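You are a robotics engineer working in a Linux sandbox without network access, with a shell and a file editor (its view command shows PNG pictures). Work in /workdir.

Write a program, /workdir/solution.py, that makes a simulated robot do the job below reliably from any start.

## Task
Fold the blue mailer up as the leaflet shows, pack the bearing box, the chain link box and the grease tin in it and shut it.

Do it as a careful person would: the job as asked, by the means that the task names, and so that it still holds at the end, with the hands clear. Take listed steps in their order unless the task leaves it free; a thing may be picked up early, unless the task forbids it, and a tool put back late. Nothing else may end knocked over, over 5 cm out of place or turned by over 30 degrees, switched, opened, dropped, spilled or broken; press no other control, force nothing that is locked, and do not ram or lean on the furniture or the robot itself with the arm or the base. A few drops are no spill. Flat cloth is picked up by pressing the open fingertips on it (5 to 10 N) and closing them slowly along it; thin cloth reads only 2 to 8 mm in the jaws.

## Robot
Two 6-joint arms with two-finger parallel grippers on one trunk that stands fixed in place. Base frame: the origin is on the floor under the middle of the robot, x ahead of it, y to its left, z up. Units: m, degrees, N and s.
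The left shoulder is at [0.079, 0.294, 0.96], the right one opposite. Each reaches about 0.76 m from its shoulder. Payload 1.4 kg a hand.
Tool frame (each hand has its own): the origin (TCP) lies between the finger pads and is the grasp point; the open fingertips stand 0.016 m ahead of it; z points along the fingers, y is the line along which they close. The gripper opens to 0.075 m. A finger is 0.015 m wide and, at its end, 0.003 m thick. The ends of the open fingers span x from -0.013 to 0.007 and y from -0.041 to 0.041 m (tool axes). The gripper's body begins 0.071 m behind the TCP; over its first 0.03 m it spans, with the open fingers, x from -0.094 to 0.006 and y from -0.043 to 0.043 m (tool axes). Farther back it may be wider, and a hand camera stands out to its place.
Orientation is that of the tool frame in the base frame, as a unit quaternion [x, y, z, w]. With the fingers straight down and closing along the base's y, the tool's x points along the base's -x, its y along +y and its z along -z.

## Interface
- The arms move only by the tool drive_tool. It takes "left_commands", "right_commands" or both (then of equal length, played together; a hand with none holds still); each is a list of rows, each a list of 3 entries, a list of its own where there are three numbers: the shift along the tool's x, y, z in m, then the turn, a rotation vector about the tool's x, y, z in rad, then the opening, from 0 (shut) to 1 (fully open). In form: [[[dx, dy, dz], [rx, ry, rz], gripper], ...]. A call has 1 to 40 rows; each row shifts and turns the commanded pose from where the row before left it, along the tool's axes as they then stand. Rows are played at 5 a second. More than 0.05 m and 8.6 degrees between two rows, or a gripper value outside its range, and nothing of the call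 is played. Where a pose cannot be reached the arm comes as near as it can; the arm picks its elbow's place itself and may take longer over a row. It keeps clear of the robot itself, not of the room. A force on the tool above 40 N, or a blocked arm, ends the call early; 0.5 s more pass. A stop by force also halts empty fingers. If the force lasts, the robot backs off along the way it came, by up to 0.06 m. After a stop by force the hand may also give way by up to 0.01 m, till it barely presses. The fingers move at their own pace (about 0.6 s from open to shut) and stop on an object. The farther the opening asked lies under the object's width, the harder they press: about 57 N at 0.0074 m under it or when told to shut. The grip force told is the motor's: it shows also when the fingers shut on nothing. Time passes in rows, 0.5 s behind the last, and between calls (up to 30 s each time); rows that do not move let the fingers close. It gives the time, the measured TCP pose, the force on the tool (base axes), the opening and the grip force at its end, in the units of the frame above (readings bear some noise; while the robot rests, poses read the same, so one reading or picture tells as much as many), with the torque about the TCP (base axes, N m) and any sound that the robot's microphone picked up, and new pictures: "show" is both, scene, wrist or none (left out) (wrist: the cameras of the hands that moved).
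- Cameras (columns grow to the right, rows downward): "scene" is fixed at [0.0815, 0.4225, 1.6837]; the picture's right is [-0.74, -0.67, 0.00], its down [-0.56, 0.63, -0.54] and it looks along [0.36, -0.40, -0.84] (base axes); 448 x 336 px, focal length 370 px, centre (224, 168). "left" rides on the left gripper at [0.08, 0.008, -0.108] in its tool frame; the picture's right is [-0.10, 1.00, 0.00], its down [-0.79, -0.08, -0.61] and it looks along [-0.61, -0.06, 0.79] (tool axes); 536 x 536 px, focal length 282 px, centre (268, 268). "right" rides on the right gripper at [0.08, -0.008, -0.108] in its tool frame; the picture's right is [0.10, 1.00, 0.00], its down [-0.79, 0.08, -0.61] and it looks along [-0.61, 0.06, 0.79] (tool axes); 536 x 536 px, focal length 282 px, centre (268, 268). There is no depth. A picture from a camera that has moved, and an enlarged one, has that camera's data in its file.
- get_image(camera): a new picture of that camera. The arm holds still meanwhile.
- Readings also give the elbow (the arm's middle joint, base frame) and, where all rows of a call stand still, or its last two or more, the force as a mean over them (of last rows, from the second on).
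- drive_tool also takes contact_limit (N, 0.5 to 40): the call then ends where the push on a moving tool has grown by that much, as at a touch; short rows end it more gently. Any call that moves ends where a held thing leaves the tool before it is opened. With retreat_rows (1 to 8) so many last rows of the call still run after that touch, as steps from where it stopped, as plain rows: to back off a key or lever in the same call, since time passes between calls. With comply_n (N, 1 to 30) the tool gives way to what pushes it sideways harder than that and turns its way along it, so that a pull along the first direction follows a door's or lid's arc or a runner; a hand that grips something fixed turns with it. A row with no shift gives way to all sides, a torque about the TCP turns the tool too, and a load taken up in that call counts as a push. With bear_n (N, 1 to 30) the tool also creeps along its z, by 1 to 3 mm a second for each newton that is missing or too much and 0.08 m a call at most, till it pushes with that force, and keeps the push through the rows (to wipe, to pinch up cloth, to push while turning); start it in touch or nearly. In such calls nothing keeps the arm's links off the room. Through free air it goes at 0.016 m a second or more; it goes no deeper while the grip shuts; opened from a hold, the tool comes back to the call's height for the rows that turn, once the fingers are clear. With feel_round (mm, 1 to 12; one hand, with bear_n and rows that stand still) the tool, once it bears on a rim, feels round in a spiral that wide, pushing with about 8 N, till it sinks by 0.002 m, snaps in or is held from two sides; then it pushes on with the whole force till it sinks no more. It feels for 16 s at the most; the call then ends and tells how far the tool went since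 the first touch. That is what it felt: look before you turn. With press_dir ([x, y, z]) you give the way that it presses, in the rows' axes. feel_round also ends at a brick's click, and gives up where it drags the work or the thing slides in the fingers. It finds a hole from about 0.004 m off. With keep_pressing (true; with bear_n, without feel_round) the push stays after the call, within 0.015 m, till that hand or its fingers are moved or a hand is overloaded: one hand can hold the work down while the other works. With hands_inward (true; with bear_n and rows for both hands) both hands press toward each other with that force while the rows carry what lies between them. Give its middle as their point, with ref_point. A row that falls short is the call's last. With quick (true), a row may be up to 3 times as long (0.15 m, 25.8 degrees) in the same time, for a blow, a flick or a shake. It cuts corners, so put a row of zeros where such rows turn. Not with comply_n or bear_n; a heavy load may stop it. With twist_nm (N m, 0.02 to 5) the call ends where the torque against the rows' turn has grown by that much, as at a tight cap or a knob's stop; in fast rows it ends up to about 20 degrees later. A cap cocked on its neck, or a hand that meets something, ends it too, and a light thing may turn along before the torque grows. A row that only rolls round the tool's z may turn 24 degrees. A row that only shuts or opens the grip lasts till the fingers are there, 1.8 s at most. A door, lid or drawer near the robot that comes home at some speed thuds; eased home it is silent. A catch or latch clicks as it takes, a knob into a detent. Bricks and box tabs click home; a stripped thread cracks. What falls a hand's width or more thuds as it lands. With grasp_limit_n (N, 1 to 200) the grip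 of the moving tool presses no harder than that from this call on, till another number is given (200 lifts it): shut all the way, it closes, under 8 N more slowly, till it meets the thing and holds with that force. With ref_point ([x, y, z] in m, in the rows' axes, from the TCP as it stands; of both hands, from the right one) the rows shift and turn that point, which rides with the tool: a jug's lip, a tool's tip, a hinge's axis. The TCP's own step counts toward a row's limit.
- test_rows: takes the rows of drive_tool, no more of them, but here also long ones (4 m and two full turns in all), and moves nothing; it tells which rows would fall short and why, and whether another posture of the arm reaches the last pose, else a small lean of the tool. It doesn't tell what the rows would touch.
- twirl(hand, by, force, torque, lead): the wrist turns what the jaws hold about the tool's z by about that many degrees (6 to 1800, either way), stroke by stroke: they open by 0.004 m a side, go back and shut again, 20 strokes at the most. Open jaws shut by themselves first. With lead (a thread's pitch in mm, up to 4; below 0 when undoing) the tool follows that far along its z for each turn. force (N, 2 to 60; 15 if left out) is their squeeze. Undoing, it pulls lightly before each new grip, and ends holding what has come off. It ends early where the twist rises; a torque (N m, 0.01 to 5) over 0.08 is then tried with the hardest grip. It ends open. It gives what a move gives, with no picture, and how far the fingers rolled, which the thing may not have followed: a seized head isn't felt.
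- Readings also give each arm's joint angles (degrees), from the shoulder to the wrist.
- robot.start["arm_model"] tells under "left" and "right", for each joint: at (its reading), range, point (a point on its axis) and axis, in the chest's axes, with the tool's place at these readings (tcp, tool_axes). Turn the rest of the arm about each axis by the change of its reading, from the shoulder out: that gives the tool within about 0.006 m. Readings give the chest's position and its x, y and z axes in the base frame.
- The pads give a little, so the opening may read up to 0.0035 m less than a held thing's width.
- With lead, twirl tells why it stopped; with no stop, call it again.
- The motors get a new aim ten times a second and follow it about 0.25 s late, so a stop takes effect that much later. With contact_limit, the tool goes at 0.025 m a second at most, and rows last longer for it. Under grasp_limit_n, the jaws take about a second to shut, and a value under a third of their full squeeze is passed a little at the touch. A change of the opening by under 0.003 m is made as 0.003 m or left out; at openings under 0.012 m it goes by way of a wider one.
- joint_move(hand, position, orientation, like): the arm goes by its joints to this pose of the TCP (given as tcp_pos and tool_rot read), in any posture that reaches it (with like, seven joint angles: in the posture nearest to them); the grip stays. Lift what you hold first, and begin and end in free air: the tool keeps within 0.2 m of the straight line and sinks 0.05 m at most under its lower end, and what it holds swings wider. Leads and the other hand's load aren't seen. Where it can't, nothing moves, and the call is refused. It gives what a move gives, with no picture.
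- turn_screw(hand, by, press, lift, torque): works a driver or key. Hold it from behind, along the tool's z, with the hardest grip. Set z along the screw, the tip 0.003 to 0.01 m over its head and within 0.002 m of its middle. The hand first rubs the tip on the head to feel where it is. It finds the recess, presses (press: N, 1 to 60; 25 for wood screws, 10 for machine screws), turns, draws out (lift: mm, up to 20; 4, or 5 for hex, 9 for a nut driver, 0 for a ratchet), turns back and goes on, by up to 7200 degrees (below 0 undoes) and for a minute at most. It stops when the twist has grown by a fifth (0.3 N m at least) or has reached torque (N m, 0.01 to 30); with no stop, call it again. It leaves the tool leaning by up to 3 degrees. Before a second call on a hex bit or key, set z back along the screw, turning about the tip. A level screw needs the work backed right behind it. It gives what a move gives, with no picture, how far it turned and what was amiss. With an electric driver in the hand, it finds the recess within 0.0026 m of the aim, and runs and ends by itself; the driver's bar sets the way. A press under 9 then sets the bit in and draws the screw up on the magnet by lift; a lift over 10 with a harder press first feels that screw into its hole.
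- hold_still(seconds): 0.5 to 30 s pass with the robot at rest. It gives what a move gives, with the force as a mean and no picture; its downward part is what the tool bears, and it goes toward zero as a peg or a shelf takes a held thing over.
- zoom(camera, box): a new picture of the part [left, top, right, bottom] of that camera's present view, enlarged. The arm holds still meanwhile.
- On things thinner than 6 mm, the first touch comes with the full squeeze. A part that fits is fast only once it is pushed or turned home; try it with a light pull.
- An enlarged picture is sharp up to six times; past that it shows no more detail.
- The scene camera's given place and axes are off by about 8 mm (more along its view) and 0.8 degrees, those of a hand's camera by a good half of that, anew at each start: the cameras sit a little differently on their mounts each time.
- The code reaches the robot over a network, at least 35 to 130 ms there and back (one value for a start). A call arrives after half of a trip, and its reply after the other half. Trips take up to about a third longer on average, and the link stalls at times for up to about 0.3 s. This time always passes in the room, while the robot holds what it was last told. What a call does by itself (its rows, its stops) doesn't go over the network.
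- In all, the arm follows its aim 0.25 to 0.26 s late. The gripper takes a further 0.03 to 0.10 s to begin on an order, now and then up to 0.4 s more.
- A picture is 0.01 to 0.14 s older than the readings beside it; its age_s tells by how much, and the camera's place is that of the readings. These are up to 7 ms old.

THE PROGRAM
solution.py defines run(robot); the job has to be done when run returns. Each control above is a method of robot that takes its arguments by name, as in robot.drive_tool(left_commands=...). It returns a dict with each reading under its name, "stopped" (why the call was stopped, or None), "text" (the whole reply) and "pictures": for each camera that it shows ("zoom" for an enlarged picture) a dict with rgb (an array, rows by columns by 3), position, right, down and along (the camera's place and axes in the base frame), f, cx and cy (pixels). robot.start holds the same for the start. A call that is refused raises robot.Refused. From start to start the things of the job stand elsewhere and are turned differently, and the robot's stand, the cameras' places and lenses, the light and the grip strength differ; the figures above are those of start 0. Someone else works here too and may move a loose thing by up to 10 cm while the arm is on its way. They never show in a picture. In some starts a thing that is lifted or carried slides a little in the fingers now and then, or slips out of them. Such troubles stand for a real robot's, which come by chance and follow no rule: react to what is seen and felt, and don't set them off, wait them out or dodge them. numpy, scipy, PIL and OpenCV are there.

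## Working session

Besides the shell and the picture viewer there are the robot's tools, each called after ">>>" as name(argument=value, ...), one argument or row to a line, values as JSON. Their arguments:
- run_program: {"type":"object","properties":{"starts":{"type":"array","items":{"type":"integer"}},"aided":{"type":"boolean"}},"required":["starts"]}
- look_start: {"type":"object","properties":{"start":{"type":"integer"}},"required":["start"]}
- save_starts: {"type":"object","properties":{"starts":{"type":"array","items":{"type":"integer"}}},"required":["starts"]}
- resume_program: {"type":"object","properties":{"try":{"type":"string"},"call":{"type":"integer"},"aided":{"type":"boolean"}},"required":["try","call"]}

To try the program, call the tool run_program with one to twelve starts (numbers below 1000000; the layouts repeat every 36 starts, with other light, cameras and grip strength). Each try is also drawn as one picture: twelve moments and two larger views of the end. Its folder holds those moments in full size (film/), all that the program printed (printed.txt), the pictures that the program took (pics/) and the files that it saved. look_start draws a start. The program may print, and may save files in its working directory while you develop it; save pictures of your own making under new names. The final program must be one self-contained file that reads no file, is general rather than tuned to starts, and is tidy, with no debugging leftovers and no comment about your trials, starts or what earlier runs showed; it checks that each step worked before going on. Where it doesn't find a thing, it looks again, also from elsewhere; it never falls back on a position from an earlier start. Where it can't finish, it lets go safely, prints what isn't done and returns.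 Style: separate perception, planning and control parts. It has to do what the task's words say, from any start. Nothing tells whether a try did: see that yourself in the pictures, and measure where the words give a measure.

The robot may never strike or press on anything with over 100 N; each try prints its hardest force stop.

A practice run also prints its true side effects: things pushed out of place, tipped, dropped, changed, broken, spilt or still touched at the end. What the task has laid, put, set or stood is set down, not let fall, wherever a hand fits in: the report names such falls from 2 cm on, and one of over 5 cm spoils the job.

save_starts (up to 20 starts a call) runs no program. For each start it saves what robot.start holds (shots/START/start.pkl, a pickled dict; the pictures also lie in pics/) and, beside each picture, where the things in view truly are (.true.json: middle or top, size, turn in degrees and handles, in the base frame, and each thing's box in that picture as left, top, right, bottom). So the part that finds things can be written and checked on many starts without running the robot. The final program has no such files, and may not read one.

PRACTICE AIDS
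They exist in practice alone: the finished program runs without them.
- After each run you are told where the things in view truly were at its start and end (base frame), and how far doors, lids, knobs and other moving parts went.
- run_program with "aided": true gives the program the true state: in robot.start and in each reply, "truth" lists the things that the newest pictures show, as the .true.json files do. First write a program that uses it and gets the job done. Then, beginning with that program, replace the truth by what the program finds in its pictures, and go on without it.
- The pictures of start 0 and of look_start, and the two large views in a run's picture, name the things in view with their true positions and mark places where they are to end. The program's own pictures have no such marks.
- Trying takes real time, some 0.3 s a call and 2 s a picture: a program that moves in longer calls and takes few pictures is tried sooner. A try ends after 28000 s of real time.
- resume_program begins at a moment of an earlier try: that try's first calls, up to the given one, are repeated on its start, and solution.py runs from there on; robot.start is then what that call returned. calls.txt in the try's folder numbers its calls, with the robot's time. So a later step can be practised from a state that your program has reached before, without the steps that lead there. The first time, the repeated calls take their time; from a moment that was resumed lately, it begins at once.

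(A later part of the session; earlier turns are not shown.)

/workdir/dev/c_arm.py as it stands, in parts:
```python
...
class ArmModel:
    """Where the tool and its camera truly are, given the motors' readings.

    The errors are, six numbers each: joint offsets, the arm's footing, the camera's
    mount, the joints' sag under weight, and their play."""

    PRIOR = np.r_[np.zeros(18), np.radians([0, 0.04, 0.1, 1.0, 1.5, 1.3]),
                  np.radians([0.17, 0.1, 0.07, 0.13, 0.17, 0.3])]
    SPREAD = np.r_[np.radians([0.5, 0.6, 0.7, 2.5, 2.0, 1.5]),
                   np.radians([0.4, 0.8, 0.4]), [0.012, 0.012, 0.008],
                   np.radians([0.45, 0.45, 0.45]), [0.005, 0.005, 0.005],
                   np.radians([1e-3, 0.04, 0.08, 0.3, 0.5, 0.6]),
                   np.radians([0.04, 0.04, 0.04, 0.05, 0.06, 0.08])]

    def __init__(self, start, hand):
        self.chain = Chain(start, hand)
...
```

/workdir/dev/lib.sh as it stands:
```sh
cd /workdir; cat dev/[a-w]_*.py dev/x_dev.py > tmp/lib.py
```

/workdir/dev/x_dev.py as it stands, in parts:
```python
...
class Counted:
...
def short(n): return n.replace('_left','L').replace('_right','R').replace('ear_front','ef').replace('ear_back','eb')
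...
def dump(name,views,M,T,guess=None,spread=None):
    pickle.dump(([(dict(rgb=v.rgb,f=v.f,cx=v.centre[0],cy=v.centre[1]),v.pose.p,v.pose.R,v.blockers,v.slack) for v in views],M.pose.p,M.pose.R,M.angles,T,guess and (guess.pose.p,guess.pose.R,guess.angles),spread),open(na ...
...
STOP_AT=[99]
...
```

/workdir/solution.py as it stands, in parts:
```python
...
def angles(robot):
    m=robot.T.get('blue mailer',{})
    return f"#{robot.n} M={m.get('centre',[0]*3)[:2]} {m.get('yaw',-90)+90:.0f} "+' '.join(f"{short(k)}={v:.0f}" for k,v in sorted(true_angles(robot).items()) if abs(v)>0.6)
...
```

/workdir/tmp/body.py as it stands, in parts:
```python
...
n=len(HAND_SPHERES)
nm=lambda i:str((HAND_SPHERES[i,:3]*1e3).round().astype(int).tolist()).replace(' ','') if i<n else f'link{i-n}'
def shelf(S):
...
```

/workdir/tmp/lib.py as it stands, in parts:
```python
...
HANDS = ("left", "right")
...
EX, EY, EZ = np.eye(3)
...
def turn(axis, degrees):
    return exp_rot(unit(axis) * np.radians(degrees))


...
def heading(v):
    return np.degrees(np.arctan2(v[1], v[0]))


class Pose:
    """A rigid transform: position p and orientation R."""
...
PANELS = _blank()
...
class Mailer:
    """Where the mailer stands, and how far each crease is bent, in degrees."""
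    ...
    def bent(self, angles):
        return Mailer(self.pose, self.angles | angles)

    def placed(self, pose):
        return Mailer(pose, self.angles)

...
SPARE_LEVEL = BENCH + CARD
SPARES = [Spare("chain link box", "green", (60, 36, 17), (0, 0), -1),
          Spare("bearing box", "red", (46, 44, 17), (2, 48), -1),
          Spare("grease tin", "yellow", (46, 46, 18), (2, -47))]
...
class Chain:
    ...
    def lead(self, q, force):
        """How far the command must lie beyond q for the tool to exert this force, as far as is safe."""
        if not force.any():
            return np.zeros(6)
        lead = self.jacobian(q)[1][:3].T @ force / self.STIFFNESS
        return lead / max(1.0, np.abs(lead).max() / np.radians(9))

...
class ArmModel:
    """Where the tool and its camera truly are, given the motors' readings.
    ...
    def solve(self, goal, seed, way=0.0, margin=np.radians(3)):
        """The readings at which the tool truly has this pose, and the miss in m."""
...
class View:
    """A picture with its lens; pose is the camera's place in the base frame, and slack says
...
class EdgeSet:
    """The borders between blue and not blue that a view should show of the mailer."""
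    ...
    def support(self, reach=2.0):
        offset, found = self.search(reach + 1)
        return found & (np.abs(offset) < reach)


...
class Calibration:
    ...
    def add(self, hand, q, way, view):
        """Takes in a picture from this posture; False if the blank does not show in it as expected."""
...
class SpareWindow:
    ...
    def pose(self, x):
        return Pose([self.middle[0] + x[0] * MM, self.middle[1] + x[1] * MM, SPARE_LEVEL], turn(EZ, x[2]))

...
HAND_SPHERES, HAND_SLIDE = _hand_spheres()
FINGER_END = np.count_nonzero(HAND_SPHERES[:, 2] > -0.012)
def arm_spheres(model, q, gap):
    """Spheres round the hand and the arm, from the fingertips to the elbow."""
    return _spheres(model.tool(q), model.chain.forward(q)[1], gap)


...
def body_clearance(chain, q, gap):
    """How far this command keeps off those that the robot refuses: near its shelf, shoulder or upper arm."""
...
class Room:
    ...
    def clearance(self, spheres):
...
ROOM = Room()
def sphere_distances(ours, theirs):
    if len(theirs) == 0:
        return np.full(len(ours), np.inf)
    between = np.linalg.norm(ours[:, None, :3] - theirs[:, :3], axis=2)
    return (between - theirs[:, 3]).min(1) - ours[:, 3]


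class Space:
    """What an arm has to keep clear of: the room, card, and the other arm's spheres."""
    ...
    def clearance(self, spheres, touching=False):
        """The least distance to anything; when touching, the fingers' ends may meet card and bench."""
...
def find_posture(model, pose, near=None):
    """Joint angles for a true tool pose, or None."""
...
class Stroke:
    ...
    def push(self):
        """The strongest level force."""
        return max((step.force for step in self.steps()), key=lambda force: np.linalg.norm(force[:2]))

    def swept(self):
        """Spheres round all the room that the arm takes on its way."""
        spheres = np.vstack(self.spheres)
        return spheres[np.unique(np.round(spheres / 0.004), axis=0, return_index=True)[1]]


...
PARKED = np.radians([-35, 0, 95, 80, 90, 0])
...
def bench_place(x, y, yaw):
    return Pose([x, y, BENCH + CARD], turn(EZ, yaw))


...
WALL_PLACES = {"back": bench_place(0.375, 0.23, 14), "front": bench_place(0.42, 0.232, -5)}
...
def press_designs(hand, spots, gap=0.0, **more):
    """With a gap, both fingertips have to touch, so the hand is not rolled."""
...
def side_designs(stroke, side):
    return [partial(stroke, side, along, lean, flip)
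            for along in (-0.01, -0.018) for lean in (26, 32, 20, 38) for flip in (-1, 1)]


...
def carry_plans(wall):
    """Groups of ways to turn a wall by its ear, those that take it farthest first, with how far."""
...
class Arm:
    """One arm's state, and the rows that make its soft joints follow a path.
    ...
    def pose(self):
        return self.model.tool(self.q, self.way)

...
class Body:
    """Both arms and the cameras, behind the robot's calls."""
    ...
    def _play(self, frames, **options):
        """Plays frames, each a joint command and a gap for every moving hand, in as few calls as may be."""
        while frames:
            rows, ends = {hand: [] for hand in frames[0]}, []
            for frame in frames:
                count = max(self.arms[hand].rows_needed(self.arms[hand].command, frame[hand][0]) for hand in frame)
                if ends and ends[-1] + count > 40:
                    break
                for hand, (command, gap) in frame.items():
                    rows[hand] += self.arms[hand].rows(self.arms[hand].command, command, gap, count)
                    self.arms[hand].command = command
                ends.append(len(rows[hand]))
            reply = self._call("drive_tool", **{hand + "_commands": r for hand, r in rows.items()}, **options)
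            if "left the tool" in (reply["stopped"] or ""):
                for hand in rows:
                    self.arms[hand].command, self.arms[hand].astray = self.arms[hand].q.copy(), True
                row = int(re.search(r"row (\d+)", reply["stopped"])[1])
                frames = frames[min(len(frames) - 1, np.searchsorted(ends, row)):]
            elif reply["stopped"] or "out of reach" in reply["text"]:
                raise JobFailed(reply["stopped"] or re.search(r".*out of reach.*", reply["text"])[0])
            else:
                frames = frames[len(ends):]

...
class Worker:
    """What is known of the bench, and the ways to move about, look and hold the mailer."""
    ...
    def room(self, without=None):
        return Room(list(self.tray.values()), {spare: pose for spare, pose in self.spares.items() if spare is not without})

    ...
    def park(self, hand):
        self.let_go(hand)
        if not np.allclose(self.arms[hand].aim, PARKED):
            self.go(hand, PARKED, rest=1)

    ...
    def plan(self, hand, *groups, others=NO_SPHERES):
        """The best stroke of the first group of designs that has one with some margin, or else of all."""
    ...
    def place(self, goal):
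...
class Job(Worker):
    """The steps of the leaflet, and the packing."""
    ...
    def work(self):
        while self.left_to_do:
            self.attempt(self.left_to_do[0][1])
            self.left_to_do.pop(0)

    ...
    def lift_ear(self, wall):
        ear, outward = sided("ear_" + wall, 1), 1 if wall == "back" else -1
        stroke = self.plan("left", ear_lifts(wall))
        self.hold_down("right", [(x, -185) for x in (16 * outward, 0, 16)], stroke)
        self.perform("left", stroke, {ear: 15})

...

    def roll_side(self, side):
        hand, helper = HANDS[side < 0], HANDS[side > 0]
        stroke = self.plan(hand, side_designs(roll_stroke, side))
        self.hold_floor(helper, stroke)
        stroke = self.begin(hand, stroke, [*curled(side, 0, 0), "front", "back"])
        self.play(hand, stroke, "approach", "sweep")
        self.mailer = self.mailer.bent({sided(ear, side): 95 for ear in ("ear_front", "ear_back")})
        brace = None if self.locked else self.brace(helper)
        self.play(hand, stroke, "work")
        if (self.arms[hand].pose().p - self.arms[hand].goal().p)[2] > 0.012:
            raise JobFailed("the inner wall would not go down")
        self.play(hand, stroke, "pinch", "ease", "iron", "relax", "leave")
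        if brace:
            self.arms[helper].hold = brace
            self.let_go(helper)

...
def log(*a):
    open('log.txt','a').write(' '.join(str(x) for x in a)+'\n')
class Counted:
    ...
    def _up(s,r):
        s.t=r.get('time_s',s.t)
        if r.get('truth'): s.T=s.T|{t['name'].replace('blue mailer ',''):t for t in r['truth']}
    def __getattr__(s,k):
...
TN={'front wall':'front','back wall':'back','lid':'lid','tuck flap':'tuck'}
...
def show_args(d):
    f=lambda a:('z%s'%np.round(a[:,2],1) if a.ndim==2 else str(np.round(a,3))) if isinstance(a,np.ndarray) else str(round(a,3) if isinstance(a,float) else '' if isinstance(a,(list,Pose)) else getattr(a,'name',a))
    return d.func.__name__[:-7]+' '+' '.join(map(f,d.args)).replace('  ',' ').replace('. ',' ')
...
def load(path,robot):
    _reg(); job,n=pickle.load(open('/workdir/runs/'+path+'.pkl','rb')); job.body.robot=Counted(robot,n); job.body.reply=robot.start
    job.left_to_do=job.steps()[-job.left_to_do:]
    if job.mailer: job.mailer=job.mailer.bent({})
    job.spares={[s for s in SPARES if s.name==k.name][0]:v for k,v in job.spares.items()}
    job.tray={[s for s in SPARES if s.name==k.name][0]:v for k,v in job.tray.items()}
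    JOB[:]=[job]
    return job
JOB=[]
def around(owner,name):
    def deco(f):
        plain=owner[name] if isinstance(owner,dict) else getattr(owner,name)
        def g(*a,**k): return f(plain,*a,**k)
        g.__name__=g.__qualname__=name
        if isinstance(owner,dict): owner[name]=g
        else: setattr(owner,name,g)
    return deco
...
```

```bash
cd /workdir && cat > tmp/h.py <<'EOF'
import sys,pickle,types,json,glob,time
sys.path.insert(0,'/workdir/tmp')
import lib
from lib import *
np.set_printoptions(precision=4, suppress=True, linewidth=200)
sys.modules['<run_path>']=lib
lib._reg=lambda:None
lib.log=print
lib.dump=lambda *a,**k:None
class Fake:
    Refused=KeyError
    def __init__(s,start): s.start=start
def getjob(p): return lib.load(p,Fake({}))
def start_of(k):
    st=pickle.load(open(f'/workdir/shots/{k}/start.pkl','rb'))
    T={}
    for f in glob.glob(f'/workdir/shots/{k}/pics/*.true.json'): T|={t['name']:t for t in json.load(open(f))['things']}
    return st,T
def loadsee(f):
    V,p,R,A,T,*more=pickle.load(open(f,'rb'))
    views=[View(v[0],Pose(v[1],v[2]),*v[3:]) for v in V]
    g,spread=more or (None,None)
    return views,Mailer(Pose(p,R),A),{TN.get(k,k):t['now'] for k,t in T.items() if 'now' in t},g and Mailer(Pose(g[0],g[1]),g[2]),spread
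def draw(views,mailers,out,scale=1):
    ims=[]
    for v in views:
        im=cv2.resize(v.rgb[...,::-1].astype('u1'),None,fx=scale,fy=scale,interpolation=cv2.INTER_CUBIC)
        for M,c in zip(mailers,((0,255,0),(0,255,255))):
            e=EdgeSet(v,v.pose,M); ok=e.support()
            for p,o in zip(e.pixels,ok): cv2.circle(im,(int((p[0]+.5)*scale),int((p[1]+.5)*scale)),1,c if o else (0,0,255),-1)
        ims.append(np.pad(im,((0,int(536*scale)-im.shape[0]),(0,0),(0,0))))
    cv2.imwrite(out,np.hstack(ims))
EOF
cat > tmp/dry.py <<'EOF'
from h import *
def _call(body,control,**k):
    body.robot.n+=1
    if control=='drive_tool': body.robot.t+=.2*len(k.get('left_commands') or k['right_commands'])+.6
    for a in body.arms.values():
        a.q=a.aim.copy()
        c=lib.body_clearance(a.chain,a.command,a.gap)
        if c<-.002: lib.log('BODY',a.hand,round(c,3))
    return dict(stopped=None,text='')
def make_dry():
    Body._call=_call; Body.settle=lambda *a,**k:None; Arm.learn_lag=lambda *a:None; Arm.pose=Arm.goal
    def observe(job,*a,**k): job.rivals=[]
    Worker.observe=observe; Worker.glance=lambda *a,**k:None; Body.look=lambda b,h:h; lib.save=lambda *a:None
    Job.holds=lambda job,s:True; Job.TRIES=1
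    lib.find_spare=lambda v,s:lib.JOB[0].true[s]
    @around(Job,'roll_side')
    def _(plain,job,side): plain(job,side); job.body.clicks=2
    @around(Job,'lay_in')
    def _(plain,job,stroke):
        r=plain(job,stroke); s=stroke.design.args[0]; job.true[s]=job.mailer.pose@Pose(s.slot,turn(EZ,stroke.design.args[-1])); return r
def fresh(k,seed=0,jitter=0,scale=.8):
    st,T=start_of(k); job=Job(Fake(st)); rng=np.random.default_rng(1000*k+seed)
    for a in job.arms.values(): a.model.errors=ArmModel.PRIOR+ArmModel.SPREAD*scale*np.clip(rng.normal(size=30),-2,2); a.aim=a.q=a.command=PARKED.copy()
    m=T['blue mailer']; d=rng.uniform(-1,1,2)*jitter
    job.mailer=Mailer(bench_place(m['centre'][0]+d[0],m['centre'][1]+d[1],m['yaw']+90))
    job.true={s:Pose([*T[s.name]['centre'][:2],SPARE_LEVEL],turn(EZ,T[s.name]['yaw'])) for s in SPARES if s.name in T}
    job.left_to_do.pop(0); return job
def why(job,hand,design,others=np.zeros((0,4)),thr=14,room=ROOM):
    model=job.arms[hand].model; s=design(job.mailer); q=None; gap=0; bends={}; out=[]
    for part,steps in s.parts.items():
      for k,st in enumerate(steps):
        if not st.fits: out.append(f'{part}{k}:unfit')
        q2=find_posture(model,st.pose,q)
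        if q2 is None:
            qq,miss=model.solve(st.pose,q if q is not None else np.r_[0,.6,1.5,1,1.5,0]); out.append(f'{part}{k}:IK{np.degrees(qq).round().astype(int).tolist()}'); q=qq; continue
        q=q2; gap=gap if st.gap is None else st.gap; bends=st.bends or bends
        S=arm_spheres(model,q,gap); B=job.mailer.bent(bends); n=len(HAND_SPHERES)
        best=min(((cKDTree(B.panels[nm]@p.cloud).query(S[FINGER_END:,:3])[0]-.0015-S[FINGER_END:,3]).min(),nm,int((cKDTree(B.panels[nm]@p.cloud).query(S[FINGER_END:,:3])[0]-S[FINGER_END:,3]).argmin())+FINGER_END) for nm,p in PANELS.items() if nm not in s.handled)
        nm=lambda i:str((HAND_SPHERES[i,:3]*1e3).round().astype(int).tolist()).replace(' ','') if i<n else f'link{i-n}'
        rc=room.clearance(S); rc[:FINGER_END]=3*rc[:FINGER_END]+.012
        lim=np.degrees(np.minimum(q-model.chain.limits[:,0],model.chain.limits[:,1]-q)); lim[2]=(np.degrees(q[2])-22)/1.5
        oc=sphere_distances(S,others)-Space.ARM_MARGIN
        c=[(best[0]*1e3+6,best[1]+nm(best[2])),(rc.min()*1e3+6,'room'+nm(rc.argmin())),(lim.min(),f'j{lim.argmin()}'),(body_clearance(model.chain,q+model.chain.lead(q,st.force),gap)*1e3,'body'),(oc.min()*1e3+6,'arm'+nm(oc.argmin()))]
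        out+=[f'{part}{k}:{w}={v:.0f}' for v,w in c if v<thr]
    seen=set(); out=[o for o in out if not (o.split(':')[1] in seen or seen.add(o.split(':')[1]))]
    print(show_args(design),'|',' '.join(out))
EOF
cat > tmp/all.py <<'EOF'
from dry import *
make_dry()
for k in map(int,sys.argv[1:]):
    job=fresh(k); t=time.time(); print('==',k,job.mailer.pose.p[:2],round(heading(job.mailer.pose.R[:,0])))
    try: job.work(); [job.park(h) for h in HANDS]
    except JobFailed as e: pass
    print('robot t',round(job.body.robot.t),'cpu',round(time.time()-t))
EOF
cd tmp; timeout 560 python3 all.py 0 2>&1 | cut -c1-150
```

```text
== 0 [0.488 0.246] 5
STAGE s01 raise the back wall #0 t0
drag [0.375 0.23 ] 14
plan R press right [ 0.02 -0.125 0  ] (40, 0, 0) m15 
plan L press left [0.02 0.125 0  ] (0, 0, 0) m19 
plan L lift ear_back_left -0.005 0.052 0 -1 m17 
plan R press right [ 0.016 -0.185 0  ] (15, 0, 0) m22 
plan L NONE carry_stroke 
plan L NONE carry_stroke 
plan L carry back 0 -1 ((0, 50), (20, 80), (55, 80)) m17 
plan L carry back 36 1 ((46, 26), (75, 25), (90, 8), (110, -12), (130, -25), (165, -33)) m4 
plan R press right [ 0  -0.19 0 ] (40, 25, 0) m12 
STAGE s02 raise the front wall #35 t118
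drag [0.42  0.232] -5
plan R press right [ 0  -0.185 0  ] (15, 0, 0) m13 
plan L press left [0  0.185 0  ] (15, -25, 45) m15 
plan L lift ear_front_left 0.005 0.052 0 -1 m17 
plan R press right [-0.016 -0.185 0  ] (15, 0, 0) m19 
plan L carry front 45 1 ((0, 35), (60, 28), (85, 0), (105, -18), (120, -25)) m16 
plan L tip_over front -0.03 0.063 168 16 1 m22 
plan R press right [ 0  -0.19 0 ] (40, 25, 0) m12 
STAGE s03 fold in the left back ear #68 t231
drag [0.365 0.235] 4
plan R press right [ 0  -0.185 0  ] (15, 0, 0) m13 
plan L press left [0  0.185 0  ] (0, 0, 0) m26 
plan L push ear_back_left -0.012 0.044 140 0.03 z[-0 -0.5 -0.9] z[ 0.3 -0.6 -0.7] m17 
plan R press right [ 0  -0.19 0 ] (15, 0, 0) m14 
STAGE s04 fold in the left front ear #83 t281
plan L push ear_front_left 0.012 0.044 140 0.03 z[ 0.1 -0.2 -1 ] z[ 0.1 -0.2 -1 ] m16 
STAGE s05 fold in the right front ear #88 t299
plan R push ear_front_right -0.012 0.044 140 0.03 z[ 0  0.5 -0.9] z[ 0  0.7 -0.7] m19 
plan L press left [0  0.19 0 ] (0, 0, 0) m25 
STAGE s06 fold in the right back ear #96 t328
drag [0.41  0.222] -26
plan R press right [ 0.02 -0.185 0  ] (15, 0, -45) m15 
plan L press left [0  0.185 0  ] (28, -50, 45) m16 
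plan R NONE push_stroke 
plan R push ear_back_right 0.0 0.044 140 0.03 z[-0.4 0.7 -0.6] z[-0.1 0.8 -0.6] m7 
plan L press left [0  0.19 0 ] (0, 0, 0) m19 
STAGE s07 raise the right side wall #111 t379
drag [0.372 0.232] -3
plan R press right [ 0  -0.185 0  ] (15, 0, 45) m22 
plan L press left [0  0.185 0  ] (0, 0, 0) m21 
plan R lift inner_right 0.0 0.061 10 -1 m8 
plan L press left [-0.008 0.025 0  ] (28, 0, 0) m16 
plan R raise_side -1 -0.01 26 -1 m15 
STAGE s08 raise the left side wall #133 t455
plan L lift inner_left 0.0 0.061 18 -1 m15 
plan R press right [ 0  -0.04 0 ] (28, 25, 0) m8 
plan L raise_side 1 -0.01 26 -1 m26 
STAGE s09 roll in the right side wall #149 t516
plan R roll -1 -0.018 20 -1 m5 
plan L NONE press_stroke 
FAIL the left hand has no room to hold the mailer down ['close_side', 'roll_side', 'hold_floor', 'hold_down', 'hold']
robot t 516 cpu 37
```

```bash
cd /workdir/tmp && cat > errs.py <<'EOF'
from h import *
import os
out={}
for d in sorted(glob.glob('/workdir/runs/*')):
    k=int(d.split('start')[-1])
    for f in sorted(glob.glob(d+'/*.pkl')):
        b=os.path.basename(f)
        if b[:3] in('see','spa') or k in out and k==0 and int(d.split('/')[-1][:3])>51: continue
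        try:
            j=pickle.load(open(f,'rb'))[0]; out[k]={h:j.arms[h].model.errors for h in HANDS}; break
        except Exception as e: pass
for k,v in out.items():
    for h in HANDS: e=v[h]; print(k,h[0],np.degrees(e[:6]).round(1),np.degrees(e[6:9]).round(1),(e[9:12]*1e3).round(),np.degrees(e[18:24]).round(2))
pickle.dump(out,open('errs.pkl','wb'))
EOF
python3 errs.py 2>&1 | tail -24
```

```text
22 l [ 0.2  0.3 -0.4 -0.8 -1.9 -2.5] [ 0.  -0.9 -0.1] [-5. -1. -0.] [0.   0.06 0.09 0.8  1.04 1.29]
22 r [ 0.1  0.  -0.1  3.7  2.4 -0.8] [ 0.1 -1.3  0. ] [ 5.  1. -9.] [0.   0.04 0.09 0.88 1.36 1.28]
0 l [ 0.   0.2 -0.5  1.8 -1.9 -1.2] [ 0.1 -0.9 -0. ] [ 0.  2. -2.] [0.   0.06 0.11 0.63 1.37 1.28]
0 r [ 0.1  0.2 -0.1  2.9  1.1  0.1] [ 0.3 -1.   0. ] [-0. -2. -6.] [0.   0.05 0.05 0.74 1.27 1.25]
14 l [-0.1 -0.4 -0.2 -0.6 -0.5 -0.4] [-0.2 -0.9  0.1] [ 2. -1. -3.] [0.   0.07 0.06 0.83 1.09 1.32]
14 r [-0.1 -0.3  0.3 -2.   0.1 -0.2] [ 0.1 -0.8 -0. ] [-2.  1. -2.] [0.   0.05 0.09 0.57 1.31 1.31]
13 l [ 0.1 -0.2 -0.7 -2.8  1.1 -1. ] [-0.1 -0.8 -0.1] [ 0.  1. -2.] [0.   0.05 0.14 0.74 0.96 1.29]
13 r [ 0.1 -0.1 -1.  -2.5 -0.7  1.3] [ 0.2 -0.8  0.1] [-0. -1. -6.] [0.   0.05 0.02 0.69 1.13 1.29]
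5 l [-0.  -0.1 -0.5 -0.5 -0.3  1.2] [ 0.1 -0.9  0. ] [-6.  3. -4.] [0.   0.07 0.04 0.71 0.75 1.28]
5 r [-0.1 -0.1  0.1  1.2 -1.1  3.9] [ 0.2 -1.  -0.1] [ 6. -3. -4.] [0.   0.06 0.09 0.67 0.81 1.28]
9 l [-0.3  0.1  0.1  0.2 -1.9 -2. ] [ 0.3 -0.7  0.2] [6. 1. 0.] [0.   0.03 0.1  0.96 1.5  1.31]
9 r [-0.2 -0.   0.1 -2.1 -0.8  0.9] [ 0.2 -0.9 -0.1] [-6. -1. -1.] [0.   0.04 0.08 0.52 1.14 1.26]
```

```bash
cd /workdir && python3 - <<'EOF'
p='dev/c_arm.py'; s=open(p).read()
s=s.replace('''    PRIOR = np.r_[np.zeros(18), np.radians([0, 0.04, 0.1, 1.0, 1.5, 1.3]),
''','''    PRIOR = np.r_[np.zeros(6), np.radians([0, -0.9, 0]), [0, 0, -0.003], np.zeros(6),
                  np.radians([0, 0.05, 0.08, 0.75, 1.2, 1.3]),
''')
open(p,'w').write(s)
p='tmp/dry.py'; s=open(p).read()
s=s.replace("ArmModel.PRIOR+ArmModel.SPREAD*scale*np.clip(rng.normal(size=30),-2,2)","ArmModel.PRIOR+REAL*np.clip(rng.normal(size=30),-2,2)")
s=s.replace("def fresh(","REAL=np.r_[np.radians([.15,.2,.4,2.2,1.4,1.8,.15,.15,.1]),.005,.003,.003,np.zeros(18)]\ndef fresh(")
s=s.replace("    Job.holds=","""    for n in ('drag','slide'):
        @around(Worker,n)
        def _(plain,job,goal): plain(job,goal); r=job.chance.uniform(-1,1,3); job.mailer=job.mailer.placed(Pose(job.mailer.pose.p+[.004*r[0],.004*r[1],0],turn(EZ,1.5*r[2])@job.mailer.pose.R))
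    Job.holds=""")
open(p,'w').write(s)
EOF
sh dev/lib.sh; cd tmp; (timeout 500 python3 all.py 0 1 2 > a1.txt 2>&1 &  timeout 500 python3 all.py 3 4 5 > a2.txt 2>&1; wait); grep -h -B4 -A1 'FAIL\|Error' a1.txt a2.txt | cut -c1-170; grep -h '==\|robot t\|BODY' a1.txt a2.txt
```

```text
plan L raise_side 1 -0.01 26 -1 m26 
STAGE s09 roll in the right side wall #149 t517
plan R roll -1 -0.018 20 -1 m12 
plan L NONE press_stroke 
FAIL the left hand has no room to hold the mailer down ['close_side', 'roll_side', 'hold_floor', 'hold_down', 'hold']
robot t 517 cpu 35
--
plan L raise_side 1 -0.01 26 -1 m26 
STAGE s09 roll in the right side wall #152 t521
plan R roll -1 -0.01 26 -1 m11 
plan L NONE press_stroke 
FAIL the left hand has no room to hold the mailer down ['close_side', 'roll_side', 'hold_floor', 'hold_down', 'hold']
robot t 521 cpu 35
--
plan L press left [0  0.185 0  ] (15, -25, 45) m17 
plan L lift ear_front_left 0.005 0.052 0 -1 m17 
plan R press right [-0.016 -0.185 0  ] (15, 0, 0) m19 
plan L NONE carry_stroke 
FAIL the left hand has no room to work ['<module>', 'work', 'attempt', 'raise_wall', 'plan']
robot t 204 cpu 7
--
plan R press right [ 0  -0.025 0  ] (50, 25, 0) m6 
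STAGE s09 roll in the right side wall #152 t526
plan R roll -1 -0.01 26 -1 m14 
plan L NONE press_stroke 
FAIL the left hand has no room to hold the mailer down ['close_side', 'roll_side', 'hold_floor', 'hold_down', 'hold']
robot t 526 cpu 39
--
plan L press left [0  0.185 0  ] (15, -25, 45) m17 
plan L lift ear_front_left 0.005 0.052 0 -1 m17 
plan R press right [-0.016 -0.185 0  ] (15, 0, 0) m19 
plan L NONE carry_stroke 
FAIL the left hand has no room to work ['<module>', 'work', 'attempt', 'raise_wall', 'plan']
robot t 169 cpu 6
== 0 [0.488 0.246] 5
robot t 517 cpu 35
== 1 [0.384 0.147] 26
robot t 521 cpu 35
== 2 [0.441 0.263] 21
robot t 937 cpu 54
== 3 [0.465 0.179] 19
robot t 204 cpu 7
== 4 [0.403 0.069] 25
robot t 526 cpu 39
== 5 [0.345 0.087] 7
robot t 169 cpu 6
```

```bash
cd /workdir/tmp && cat >> dry.py <<'EOF'
def upto(k,stage,seed=0,quiet=True):
    import os
    f=f'/workdir/tmp/st/{k}_{seed}_{stage}.pkl'
    if os.path.exists(f):
        job=pickle.load(open(f,'rb')); job.body.robot=Counted(Fake({})); job.left_to_do=job.steps()[stage:]; lib.JOB[:]=[job]
        for d in ('spares','tray','true'): setattr(job,d,{[s for s in SPARES if s.name==x.name][0]:v for x,v in getattr(job,d).items()})
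        return job
    job=fresh(k,seed); lib.log=(lambda *a:None) if quiet else print; lib.STOP_AT[0]=stage
    try: job.work()
    except SystemExit: pass
    lib.log=print; lib.STOP_AT[0]=99
    r,l=job.body.robot,job.left_to_do; job.body.robot=job.left_to_do=None; os.makedirs('/workdir/tmp/st',exist_ok=True); pickle.dump(job,open(f,'wb')); job.body.robot,job.left_to_do=r,l
    return job
EOF
cat > t.py <<'EOF'
from dry import *
make_dry()
job=upto(0,9); print({short(k):round(v) for k,v in job.mailer.angles.items()})
w=job.plan('right',side_designs(roll_stroke,-1))
for d in press_designs('left',[(0,25),(0,55)],.06,force=14,push=w.push()):
    if d.args[2][0] in (15,28,40) and d.args[2][1] in (0,25,-25): why(job,'left',d,w.swept(),3)
for k in (3,5):
    job=upto(k,2); job.place(WALL_PLACES['front']); job.lift_ear('front'); print({short(k):round(v) for k,v in job.mailer.angles.items()})
    for d in carry_plans('front')[0][1]: why(job,'left',d,thr=5)
EOF
python3 t.py | cut -c1-250
```

```text
{'front': 90, 'back': 88, 'lid': 0, 'tuck': 0, 'ebL': 74, 'efL': 74, 'outerL': 46, 'innerL': 24, 'wingL': 0, 'ebR': 74, 'efR': 74, 'outerR': 46, 'innerR': 24, 'wingR': 0}
plan R roll -1 -0.018 20 -1 m12 
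press left [0  0.025 0  ] (15, 0, 0) | approach0:tucklink0=-18 approach0:armlink3=-31 approach1:tucklink0=-32 approach1:armlink3=-36 press0:armlink1=-37
press left [0  0.025 0  ] (15, -25, 0) | approach0:tucklink0=-19 approach0:arm[-44,0,-122]=-32 approach1:tucklink0=-32 approach1:armlink3=-37 press0:armlink1=-37
press left [0  0.025 0  ] (15, 25, 0) | approach0:tucklink0=-19 approach0:armlink3=-31 approach1:tucklink0=-32 approach1:armlink3=-36 press0:tucklink0=-33 press0:armlink1=-37
press left [0  0.025 0  ] (28, 0, 0) | approach0:armlink0=-36 approach1:armlink0=-47 press0:armlink0=-46
press left [0  0.025 0  ] (28, -25, 0) | approach0:arm[-77,-28,-88]=-36 approach1:armlink1=-26 press0:armlink1=-28
press left [0  0.025 0  ] (28, 25, 0) | approach0:armlink0=-51 approach1:armlink0=-64 press0:armlink1=-63
press left [0  0.025 0  ] (40, 0, 0) | approach0:arm[-77,-28,-88]=-38 approach1:armlink0=-44
press left [0  0.025 0  ] (40, -25, 0) | approach0:arm[-77,-28,-88]=-36 approach1:front[-5,-10,-50]=2 approach1:arm[-77,-28,-88]=-19 press0:front[-5,-10,-50]=-0 press0:arm[-77,-28,-88]=-17
press left [0  0.025 0  ] (40, 25, 0) | approach0:armlink0=-71 approach1:armlink0=-83 press0:armlink0=-81
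press left [0  0.055 0  ] (15, 0, 0) | approach0:tucklink0=-18 approach0:armlink3=-4 approach1:tucklink0=-32 approach1:armlink3=-9 press0:armlink3=-13
press left [0  0.055 0  ] (15, -25, 0) | approach0:tucklink0=-19 approach0:arm[-44,-28,-88]=-5 approach1:tucklink0=-32 approach1:armlink3=-9 press0:armlink3=-13
press left [0  0.055 0  ] (15, 25, 0) | approach0:tucklink0=-19 approach0:armlink3=-4 approach1:tucklink0=-32 approach1:armlink3=-9 press0:armlink3=-12
press left [0  0.055 0  ] (28, 0, 0) | approach0:armlink0=-11 approach1:armlink0=-18 press0:armlink1=-18
press left [0  0.055 0  ] (28, -25, 0) | approach0:arm[-77,-28,-88]=-13 approach1:armlink1=0 press0:armlink1=-1
press left [0  0.055 0  ] (28, 25, 0) | approach0:armlink0=-28 approach1:armlink0=-36 press0:armlink1=-37
press left [0  0.055 0  ] (40, 0, 0) | approach0:armlink0=-14 approach1:ear_front_left[-5,10,-50]=2 approach1:armlink0=-19 press0:ear_front_left[-5,10,-50]=-4
press left [0  0.055 0  ] (40, -25, 0) | approach0:arm[-77,-28,-88]=-10 approach1:front[-5,-10,-50]=2 press0:ear_front_left[-1,7,-33]=1
press left [0  0.055 0  ] (40, 25, 0) | approach0:armlink0=-51 approach1:front[-5,10,-50]=3 approach1:armlink0=-58 press0:front[-5,10,-50]=2 press0:armlink0=-57
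drag [0.42  0.232] -5
plan R press right [ 0  -0.185 0  ] (15, 0, 0) m12 
plan L press left [0  0.185 0  ] (15, -25, 45) m17 
plan L lift ear_front_left 0.005 0.052 0 -1 m17 
plan R press right [-0.016 -0.185 0  ] (15, 0, 0) m19 
{'front': 0, 'back': 88, 'lid': 0, 'tuck': 0, 'ebL': -3, 'efL': 58, 'outerL': 0, 'innerL': 0, 'wingL': 0, 'ebR': 0, 'efR': 0, 'outerR': 0, 'innerR': 0, 'wingR': 0}
carry front 41 1 ((0, 35), (60, 28), (85, 0), (105, -18), (120, -25)) | approach0:IK[-47, 32, 127, 31, 27, -33] approach1:IK[-46, 33, 130, 25, 27, -31] grasp0:IK[-43, 38, 135, 10, 27, -25] grasp1:IK[-44, 41, 132, 13, 27, -29] work0:IK[-42, 40, 129, 1
carry front 37 1 ((0, 35), (60, 28), (85, 0), (105, -18), (120, -25)) | approach0:IK[-45, 34, 123, 38, 29, -37] approach1:IK[-44, 35, 125, 33, 29, -35] grasp0:IK[-42, 39, 130, 19, 29, -30] grasp1:IK[-43, 42, 127, 21, 29, -33] work0:body=4
carry front 45 1 ((0, 35), (60, 28), (85, 0), (105, -18), (120, -25)) | approach0:IK[-48, 30, 132, 22, 25, -29] approach1:IK[-47, 31, 134, 16, 25, -27] grasp0:IK[-44, 37, 140, -1, 25, -20] grasp1:IK[-46, 40, 136, 3, 25, -24] work0:IK[-43, 38, 133, 10
carry front 41 1 ((0, 48), (60, 28), (85, 0), (105, -18), (120, -25)) | approach0:IK[-43, 21, 136, 18, 36, -28] approach1:IK[-42, 23, 138, 12, 36, -26] grasp0:IK[-39, 29, 144, -3, 36, -21] grasp1:IK[-40, 30, 142, -2, 36, -22] work0:body=-1
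carry front 37 1 ((0, 48), (60, 28), (85, 0), (105, -18), (120, -25)) | approach0:IK[-42, 23, 132, 24, 38, -30] approach1:IK[-41, 24, 134, 19, 38, -28] grasp0:IK[-38, 29, 139, 5, 38, -24] grasp1:IK[-39, 31, 138, 6, 38, -25] work0:body=4
carry front 45 1 ((0, 48), (60, 28), (85, 0), (105, -18), (120, -25)) | approach0:IK[-45, 20, 140, 10, 34, -24] approach1:IK[-44, 22, 142, 4, 34, -23] grasp0:IK[-40, 28, 148, -12, 35, -17] grasp1:IK[-41, 30, 147, -11, 35, -19] work0:IK[-39, 29, 141, 
drag [0.42  0.232] -5
plan R press right [ 0  -0.185 0  ] (15, 0, 0) m12 
plan L press left [0  0.185 0  ] (15, -25, 45) m17 
plan L lift ear_front_left 0.005 0.052 0 -1 m17 
plan R press right [-0.016 -0.185 0  ] (15, 0, 0) m19 
{'front': 0, 'back': 88, 'lid': 0, 'tuck': 0, 'ebL': -3, 'efL': 58, 'outerL': 0, 'innerL': 0, 'wingL': 0, 'ebR': 0, 'efR': 0, 'outerR': 0, 'innerR': 0, 'wingR': 0}
carry front 41 1 ((0, 35), (60, 28), (85, 0), (105, -18), (120, -25)) | approach0:IK[-48, 31, 128, 32, 28, -35] approach1:IK[-47, 32, 131, 27, 28, -33] grasp0:IK[-44, 37, 136, 11, 28, -27] grasp1:IK[-46, 41, 133, 14, 28, -30] work0:IK[-44, 39, 130, 1
carry front 37 1 ((0, 35), (60, 28), (85, 0), (105, -18), (120, -25)) | approach0:IK[-47, 33, 124, 39, 30, -38] approach1:IK[-46, 34, 126, 34, 30, -37] grasp0:IK[-43, 38, 132, 20, 30, -31] grasp1:IK[-44, 42, 128, 22, 30, -34] work0:IK[-42, 41, 125, 2
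carry front 45 1 ((0, 35), (60, 28), (85, 0), (105, -18), (120, -25)) | approach0:IK[-49, 29, 133, 24, 26, -31] approach1:IK[-48, 31, 135, 18, 26, -29] grasp0:IK[-45, 36, 141, 1, 26, -22] grasp1:IK[-47, 40, 137, 5, 26, -26] work0:IK[-45, 38, 135, 11,
carry front 41 1 ((0, 48), (60, 28), (85, 0), (105, -18), (120, -25)) | approach0:IK[-45, 20, 137, 19, 37, -29] approach1:IK[-44, 22, 139, 13, 37, -27] grasp0:IK[-41, 27, 145, -2, 37, -22] grasp1:IK[-41, 29, 144, -1, 37, -23] work0:IK[-39, 29, 138, 9
carry front 37 1 ((0, 48), (60, 28), (85, 0), (105, -18), (120, -25)) | approach0:IK[-43, 22, 133, 25, 39, -31] approach1:IK[-42, 23, 135, 20, 39, -29] grasp0:IK[-39, 28, 141, 6, 39, -24] grasp1:IK[-40, 30, 140, 6, 39, -26] work0:IK[-38, 31, 133, 16,
carry front 45 1 ((0, 48), (60, 28), (85, 0), (105, -18), (120, -25)) | approach0:IK[-46, 19, 141, 11, 35, -26] approach1:IK[-45, 21, 143, 6, 35, -24] grasp0:IK[-42, 27, 149, -11, 35, -18] grasp1:IK[-43, 29, 148, -10, 35, -20] work0:IK[-41, 28, 142, 
```

```bash
cd /workdir && grep -h 'plan\|CHECK' runs/051_start0/log.txt | cut -c1-150 | tail -42; for r in 052 053 054 055 056 057; do echo $r; grep -h 'plan\|CHECK' runs/${r}_start0/log.txt | cut -c1-120|head -8; done; grep -n "def hold_floor" -A4 tmp/old1/g_job.py;  grep -n "def roll_side" -A22 tmp/old1/g_job.py
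```

```text
CHECKPOINT w90 90 t 199.0
plan left carry_stroke back 36 1 ((46, 26), (75, 25), (90, 8), (110, -12), (130, -25), (165, -33)) m9
CHECKPOINT w107 107 t 252.0
plan right press_stroke right [ 0  -0.185 0  ] (15, 0, 0) 8 m23
plan left press_stroke left [0  0.185 0  ] (0, 25, 0) 8 m14
plan left lift_stroke ear_front_left 0.005 0.052 0 -1 m17
plan left carry_stroke front 41 1 ((0, 35), (60, 28), (85, 0), (105, -18), (120, -25)) m11
CHECKPOINT w151 151 t 360.5
plan left tip_over_stroke front -0.03 0.063 168 8 1 m22
CHECKPOINT w164 164 t 399.4
plan left tip_over_stroke front -0.03 0.063 168 8 1 m22
CHECKPOINT w177 177 t 439.3
CHECKPOINT b 177 t 439.3
plan right press_stroke right [ 0  -0.185 0  ] (15, 0, 0) 8 m25
plan left press_stroke left [0  0.185 0  ] (0, 0, 0) 8 m28
plan left push_stroke ear_back_left -0.012 0.044 140 0.03 z[-0 -0.5 -0.9] x[-0.5 -0.8 0.4] z[ 0.3 -0.6 -0.7] x[-0.7 -0.7 0.3] m16
plan left push_stroke ear_front_left 0.012 0.044 140 0.03 z[ 0.1 -0.2 -1 ] x[ 0.5 -0.8 0.3] z[ 0.1 -0.2 -1 ] x[-0 -1  0.2] m19
plan right push_stroke ear_front_right -0.012 0.044 140 0.03 z[ 0  0.7 -0.7] x[ 0.9 -0.4 -0.3] z[-0.1 0.8 -0.6] x[ 0.6 -0.4 -0.7] m21
plan right press_stroke right [ 0.02 -0.185 0  ] (15, 0, 0) 8 m21
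plan left press_stroke left [0  0.185 0  ] (15, -50, 90) 8 m13
plan right push_stroke ear_back_right 0.012 0.044 140 0.03 z[-0.1 0.8 -0.6] x[-0.8 -0.4 -0.4] z[ 0.4 0.7 -0.6] x[-0.9 0.5 0 ] m16
CHECKPOINT c 254 t 622.7
plan right press_stroke right [ 0  -0.185 0  ] (15, 0, 0) 8 m20
plan left press_stroke left [0  0.185 0  ] (0, 0, 0) 8 m26
CHECKPOINT d3 269 t 650.7
plan right lift_stroke inner_right 0.0 0.061 10 -1 m8
CHECKPOINT s281 281 t 683.0
plan right raise_side_stroke -1 -0.018 20 -1 m8
CHECKPOINT s292 292 t 714.1
plan left brace_stroke 1 0.042 18 -1 m20
CHECKPOINT k297 297 t 728.4
CHECKPOINT k299 299 t 730.5
CHECKPOINT k301 301 t 733.1
CHECKPOINT d4 305 t 738.6
plan right roll_stroke -1 -0.01 26 -1 m13
CHECKPOINT k311 311 t 748.3
CHECKPOINT k313 313 t 752.1
CHECKPOINT k315 315 t 755.7
CHECKPOINT k317 317 t 760.3
CHECKPOINT k319 319 t 764.9
CHECKPOINT k321 321 t 768.9
CHECKPOINT d5 327 t 794.6
052
plan right roll_stroke -1 -0.01 26 -1 m13
CHECKPOINT k309 309 t 745.0
CHECKPOINT k311 311 t 749.4
CHECKPOINT k313 313 t 752.9
CHECKPOINT k315 315 t 757.5
053
plan right roll_stroke -1 -0.01 26 -1 m13
CHECKPOINT k312 312 t 750.0
CHECKPOINT k314 314 t 754.5
CHECKPOINT k316 316 t 757.0
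CHECKPOINT k318 318 t 760.6
054
plan left brace_stroke 1 0.034 18 -1 m21
CHECKPOINT k317 317 t 769.1
CHECKPOINT k319 319 t 771.3
plan right roll_stroke -1 -0.01 26 -1 m17
CHECKPOINT k323 323 t 777.7
CHECKPOINT k325 325 t 782.7
CHECKPOINT k327 327 t 786.0
CHECKPOINT k329 329 t 789.6
055
056
057
245:    def hold_floor(self, hand, work):
246-        self.hold_down(hand, [(x, y * side_of(hand)) for y in (25, 40, 55) for x in (0, -8)], 14, work)
247-
248-    def raise_side(self, side):
249-        hand, (outer, inner) = HANDS[side < 0], curled(side, 0, 0)
277:    def roll_side(self, side):
278-        hand, helper = HANDS[side < 0], HANDS[side > 0]
279-        stroke = self.first_feasible(hand, [side_designs(roll_stroke, side)])
280-        self.hold_floor(helper, stroke)
281-        stroke = self.prepare(hand, stroke, curled(side, 0, 0))
282-        self.play(hand, stroke, "approach", "sweep")
283-        self.mailer = self.mailer.bent({sided(ear, side): 95 for ear in ("ear_front", "ear_back")})
284-        if not self.locked:
285-            self.brace(helper)
286-        self.play(hand, stroke, "work")
287-        if (self.arms[hand].pose().p - self.arms[hand].goal().p)[2] > 0.012:
288-            raise JobFailed("the inner wall would not go down")
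289-        self.play(hand, stroke, "pinch", "ease", "iron", "relax", "leave")
290-        if not self.locked:
291-            self.arms[helper].hold = "press"
292-            self.let_go(helper)
293-
294-    def close_side(self, side):
295-        """Rolls the inner wall down till both its tabs have clicked into the floor."""
296-        hand, (outer, inner) = HANDS[side < 0], curled(side, 0, 0)
297-        home = self.body.clicks + 2
298-        for _ in range(4):
299-            if self.mailer.angles[outer] < 78:
```

```bash
cd /workdir && grep -n "def hold_down" -B1 -A32 tmp/old1/g_job.py | cut -c1-170; sed -n '/CHECKPOINT d3/,$p' runs/051_start0/log.txt | grep -v '^   *>' | cut -c1-170 | head -40; grep -l "hold_floor\|roll_side\|close_side" dev/old/e*.py
```

```text
44-
45:    def hold_down(self, hand, spots, force, work):
46-        """Holds the mailer on the bench, out of the way of the other hand's stroke: by the side
47-        wall once that is finished, and until then by pressing on one of these spots."""
48-        arm, side = self.arms[hand], side_of(hand)
49-        clasp = self.mailer.is_rolled(side)
50-        states = {tuple(step.bends.items()) for step in work.steps() if step.bends}
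51-        card = np.vstack([self.mailer.bent(dict(bends)).cloud(side_panels(side) * clasp) for bends in states | {()}])
52-        space = Space(card, work.swept())
53-        push = max((step.force for step in work.steps()), key=lambda force: np.linalg.norm(force[:2]))
54-        if arm.hold and (clasp or not push[:2].any()) and space.clearance(arm.spheres(), touching=True) > 0.002:
55-            self.body.move(hand, [Step(arm.goal(), force=-force * EZ)])
56-            return
57-        designs = clasp_designs(side, force, push=push) if clasp else press_designs(hand, spots, force, 0.06, push=push)
58-        stroke = choose_stroke(arm.model, self.mailer, designs, lambda *_: space)
59-        if stroke is None:
60-            raise JobFailed(f"the {hand} hand has no room to hold the mailer down")
61-        log('hold', hand, stroke.design.args[1:3], '%.1f' % stroke.merit)
62-        self.let_go(hand)
63-        if sphere_distances(stroke.swept(), self.arms[other(hand)].spheres()).min() < 0.03:
64-            self.park(other(hand))
65-        self.play(hand, self.prepare(hand, stroke, []), "approach", "press")
66-        arm.hold = "clasp" if clasp else "press"
67-
68-    def prepare(self, hand, stroke, watch):
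69-        """Goes to the stroke's beginning, looks again, and fits the stroke to the mailer as it then stands."""
70-        self.let_go(hand)
71-        self.go(hand, stroke.postures[0], stroke.steps()[0].gap, rest=4)
72-        self.observe({name: 3 for name in watch}, [hand], insist=False)
73-        return stroke.design(self.mailer)
74-
75-    def play(self, hand, stroke, *parts, **options):
76-        """Does these parts of a stroke, or all of them."""
77-        for name in parts or stroke.parts:
CHECKPOINT d3 269 t 650.7
plan right lift_stroke inner_right 0.0 0.061 10 -1 m8
hold left (array([0.   , 0.025, 0.   ]), (28, 0, 0)) 20.9
  see#274 [0.372 0.233] -3.7 s0.97/126 
    touch err [0 0 1] F [ -3 -10   3]
      #277 innerR=17 topR=59
    work err [ -1 -22  12] F [-3 -7  5]
      #279 innerR=3 topR=23
  see#281 [0.374 0.232] -4.1 s0.91/235 ebR=74 outerR=0 innerR=13(3) 
CHECKPOINT s281 281 t 683.0
plan right raise_side_stroke -1 -0.018 20 -1 m8
hold left (array([0.   , 0.025, 0.   ]), (40, 0, 0)) 14.1
  see#287 [0.377 0.233] -4.3 s0.94/208 efR=67(69) innerR=13(3) 
      #289 ebR=87 efR=88 front=71 innerR=12 outerR=85 topR=57
    work err [ 1  0 -3] F [-3 -4  2]
      #290 efR=69 innerR=5 outerR=40 topR=30
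  see#292 [0.375 0.231] -3.9 s0.86/356 ebR=74 outerR=42 innerR=17(5) 
CHECKPOINT s292 292 t 714.1
plan left brace_stroke 1 0.042 18 -1 m20
  see#295 [0.374 0.231] -3.7 s0.98/120 innerR=17(5) 
snap s296approach #297 M=[0.381, 0.234] -3 ebL=70 efL=73 efR=69 innerR=5 outerR=40 topR=30 tip [  1.8 104.4  67.4] err [0 1 0] F [0 0 1]
CHECKPOINT k297 297 t 728.4
      #298 ebL=61 efL=66
    press err [ 2  7 -4] F [-1  2 14]
snap s298press #299 M=[0.381, 0.234] -3 ebL=61 efL=66 efR=69 innerR=5 outerL=1 outerR=40 topR=30 tip [  3.2 110.   55.5] err [ 2  7 -4] F [-1  2 14]
CHECKPOINT k299 299 t 730.5
      #300 back=89 ebL=70 efL=70
    work err [ 2 14 -4] F [-2  6 18]
snap s300work #301 M=[0.382, 0.232] -3 back=89 ebL=70 efL=70 efR=70 innerR=5 outerL=1 topR=29 tip [  0.4 104.3  46.2] err [ 2 14 -4] F [-2  6 18]
CHECKPOINT k301 301 t 733.1
  see#303 [0.377 0.23 ] -3.8 s0.74/444 front=86 back=89 ebL=76(70) efL=78(70) efR=67(70) innerR=19(5) 
      #304 front=87
  see#305 [0.376 0.23 ] -3.6 s0.80/662 front=86 back=89 ebL=75(70) efL=76(70) efR=67(70) 
CHECKPOINT d4 305 t 738.6
plan right roll_stroke -1 -0.01 26 -1 m13
      #306 ebR=76 outerR=15
  see#307 [0.375 0.232] -3.4 s0.65/323 ebL=75(70) efL=75(70) efR=67(70) outerR=43(15) innerR=19(5) 
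      settle [ 0.45 -0.26  0.48 -0.33  0.23 -0.17] 3.2
      settle [ 0.25 -0.16  0.48  0.07  0.03 -0.17] 4.0
snap s310approach #311 M=[0.382, 0.232] -3 ebL=70 ebR=77 efL=70 efR=70 innerR=5 outerL=1 outerR=15 topR=29 tip [ -11.  -181.8   34.2] err [ 0 -2 -2] F [ 1  1 -1]
dev/old/e25.py
dev/old/e26.py
dev/old/e27.py
dev/old/e28.py
dev/old/e32.py
dev/old/e33.py
```

```bash
cd /workdir && for e in 27 28 32 33; do echo "--- e$e"; cat dev/old/e$e.py | cut -c1-200; done; grep -n "def fold_sides" -A14 tmp/old1/g_job.py; for r in 056 057 058 059 060 061 062; do echo $r; grep -h '^plan\|^hold\|SOUND' runs/${r}_start0/log.txt | cut -c1-120|head -12; done
```

```text
--- e27
@guarded
def run(robot):
    job=Job(Counted(robot))
    job.calibrate()
    save('a',job)
    for wall in ('back','front'):
        job.raise_wall(wall)
    save('b',job)
    for wall,side in EAR_PLACES:
        job.fold_ear(wall,side)
    save('c',job)
    job.place(SIDE_PLACES[-1])
    save('d3',job)
    job.raise_side(-1)
    job.snaps=1
    job.brace_walls(1)
    save('d4',job)
    job.roll_side(-1)
    save('d5',job)
--- e28
@guarded
def run(robot):
    job=load('051_start0/d4',robot)
    job.let_go('left')
    job.mailer=job.mailer.bent(dict(front=77,back=77,ear_front_left=72,ear_back_left=72,outer_right=36))
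    job.observe(dict(front=5,back=5,outer_right=8,inner_right=4,ear_front_left=5,ear_back_left=5),mover='left')
    job.close_side(-1)
--- e32
@guarded
def run(robot):
    job=load('051_start0/d4',robot)
    job.let_go('left')
    job.mailer=job.mailer.bent(dict(front=77,back=77,ear_front_left=72,ear_back_left=72,outer_right=36))
    job.observe(dict(front=5,back=5,outer_right=8,inner_right=4,ear_front_left=5,ear_back_left=5),mover='left')
    job.raise_side(1)
    for side in (-1,1):
        job.roll_side(side)
        if not job.mailer.is_rolled(side): return
        job.seat_side(side)
        save('t%d'%side,job)
--- e33
@guarded
def run(robot):
    job=load('064_start0/r379',robot)
    job.lock_side(-1)
    save('t1',job)
    job.close_side(1)
    save('t2',job)
    job.place(bench_place(.375,.125,0))
    job.let_go('right')
    job.park('left')
    save('t3',job)
056
057
058
059
060
plan right seat_stroke -1 0 26 -1 m14
   SOUND 378 ['heard: click, click'] ['heard']
061
plan right roll_stroke -1 -0.01 26 -1 m15
hold left (array([0.  , 0.04, 0.  ]), (40, -80, 0)) 9.0
062
plan right clasp_stroke -1 -0.01 26 -1 2 m20
plan left lift_stroke inner_left 0.0 0.061 18 -1 m7
plan left raise_side_stroke 1 -0.01 26 -1 m17
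hold right (-0.01, 26) 29.8
plan left raise_side_stroke 1 -0.01 26 -1 m29
hold right (-0.01, 26) 30.0
plan left raise_side_stroke 1 -0.01 26 -1 m28
hold right (-0.01, 26) 29.5
plan left raise_side_stroke 1 -0.01 26 -1 m28
hold right (-0.01, 26) 29.5
plan left raise_side_stroke 1 -0.01 26 -1 m28
hold right (-0.01, 26) 29.1
```

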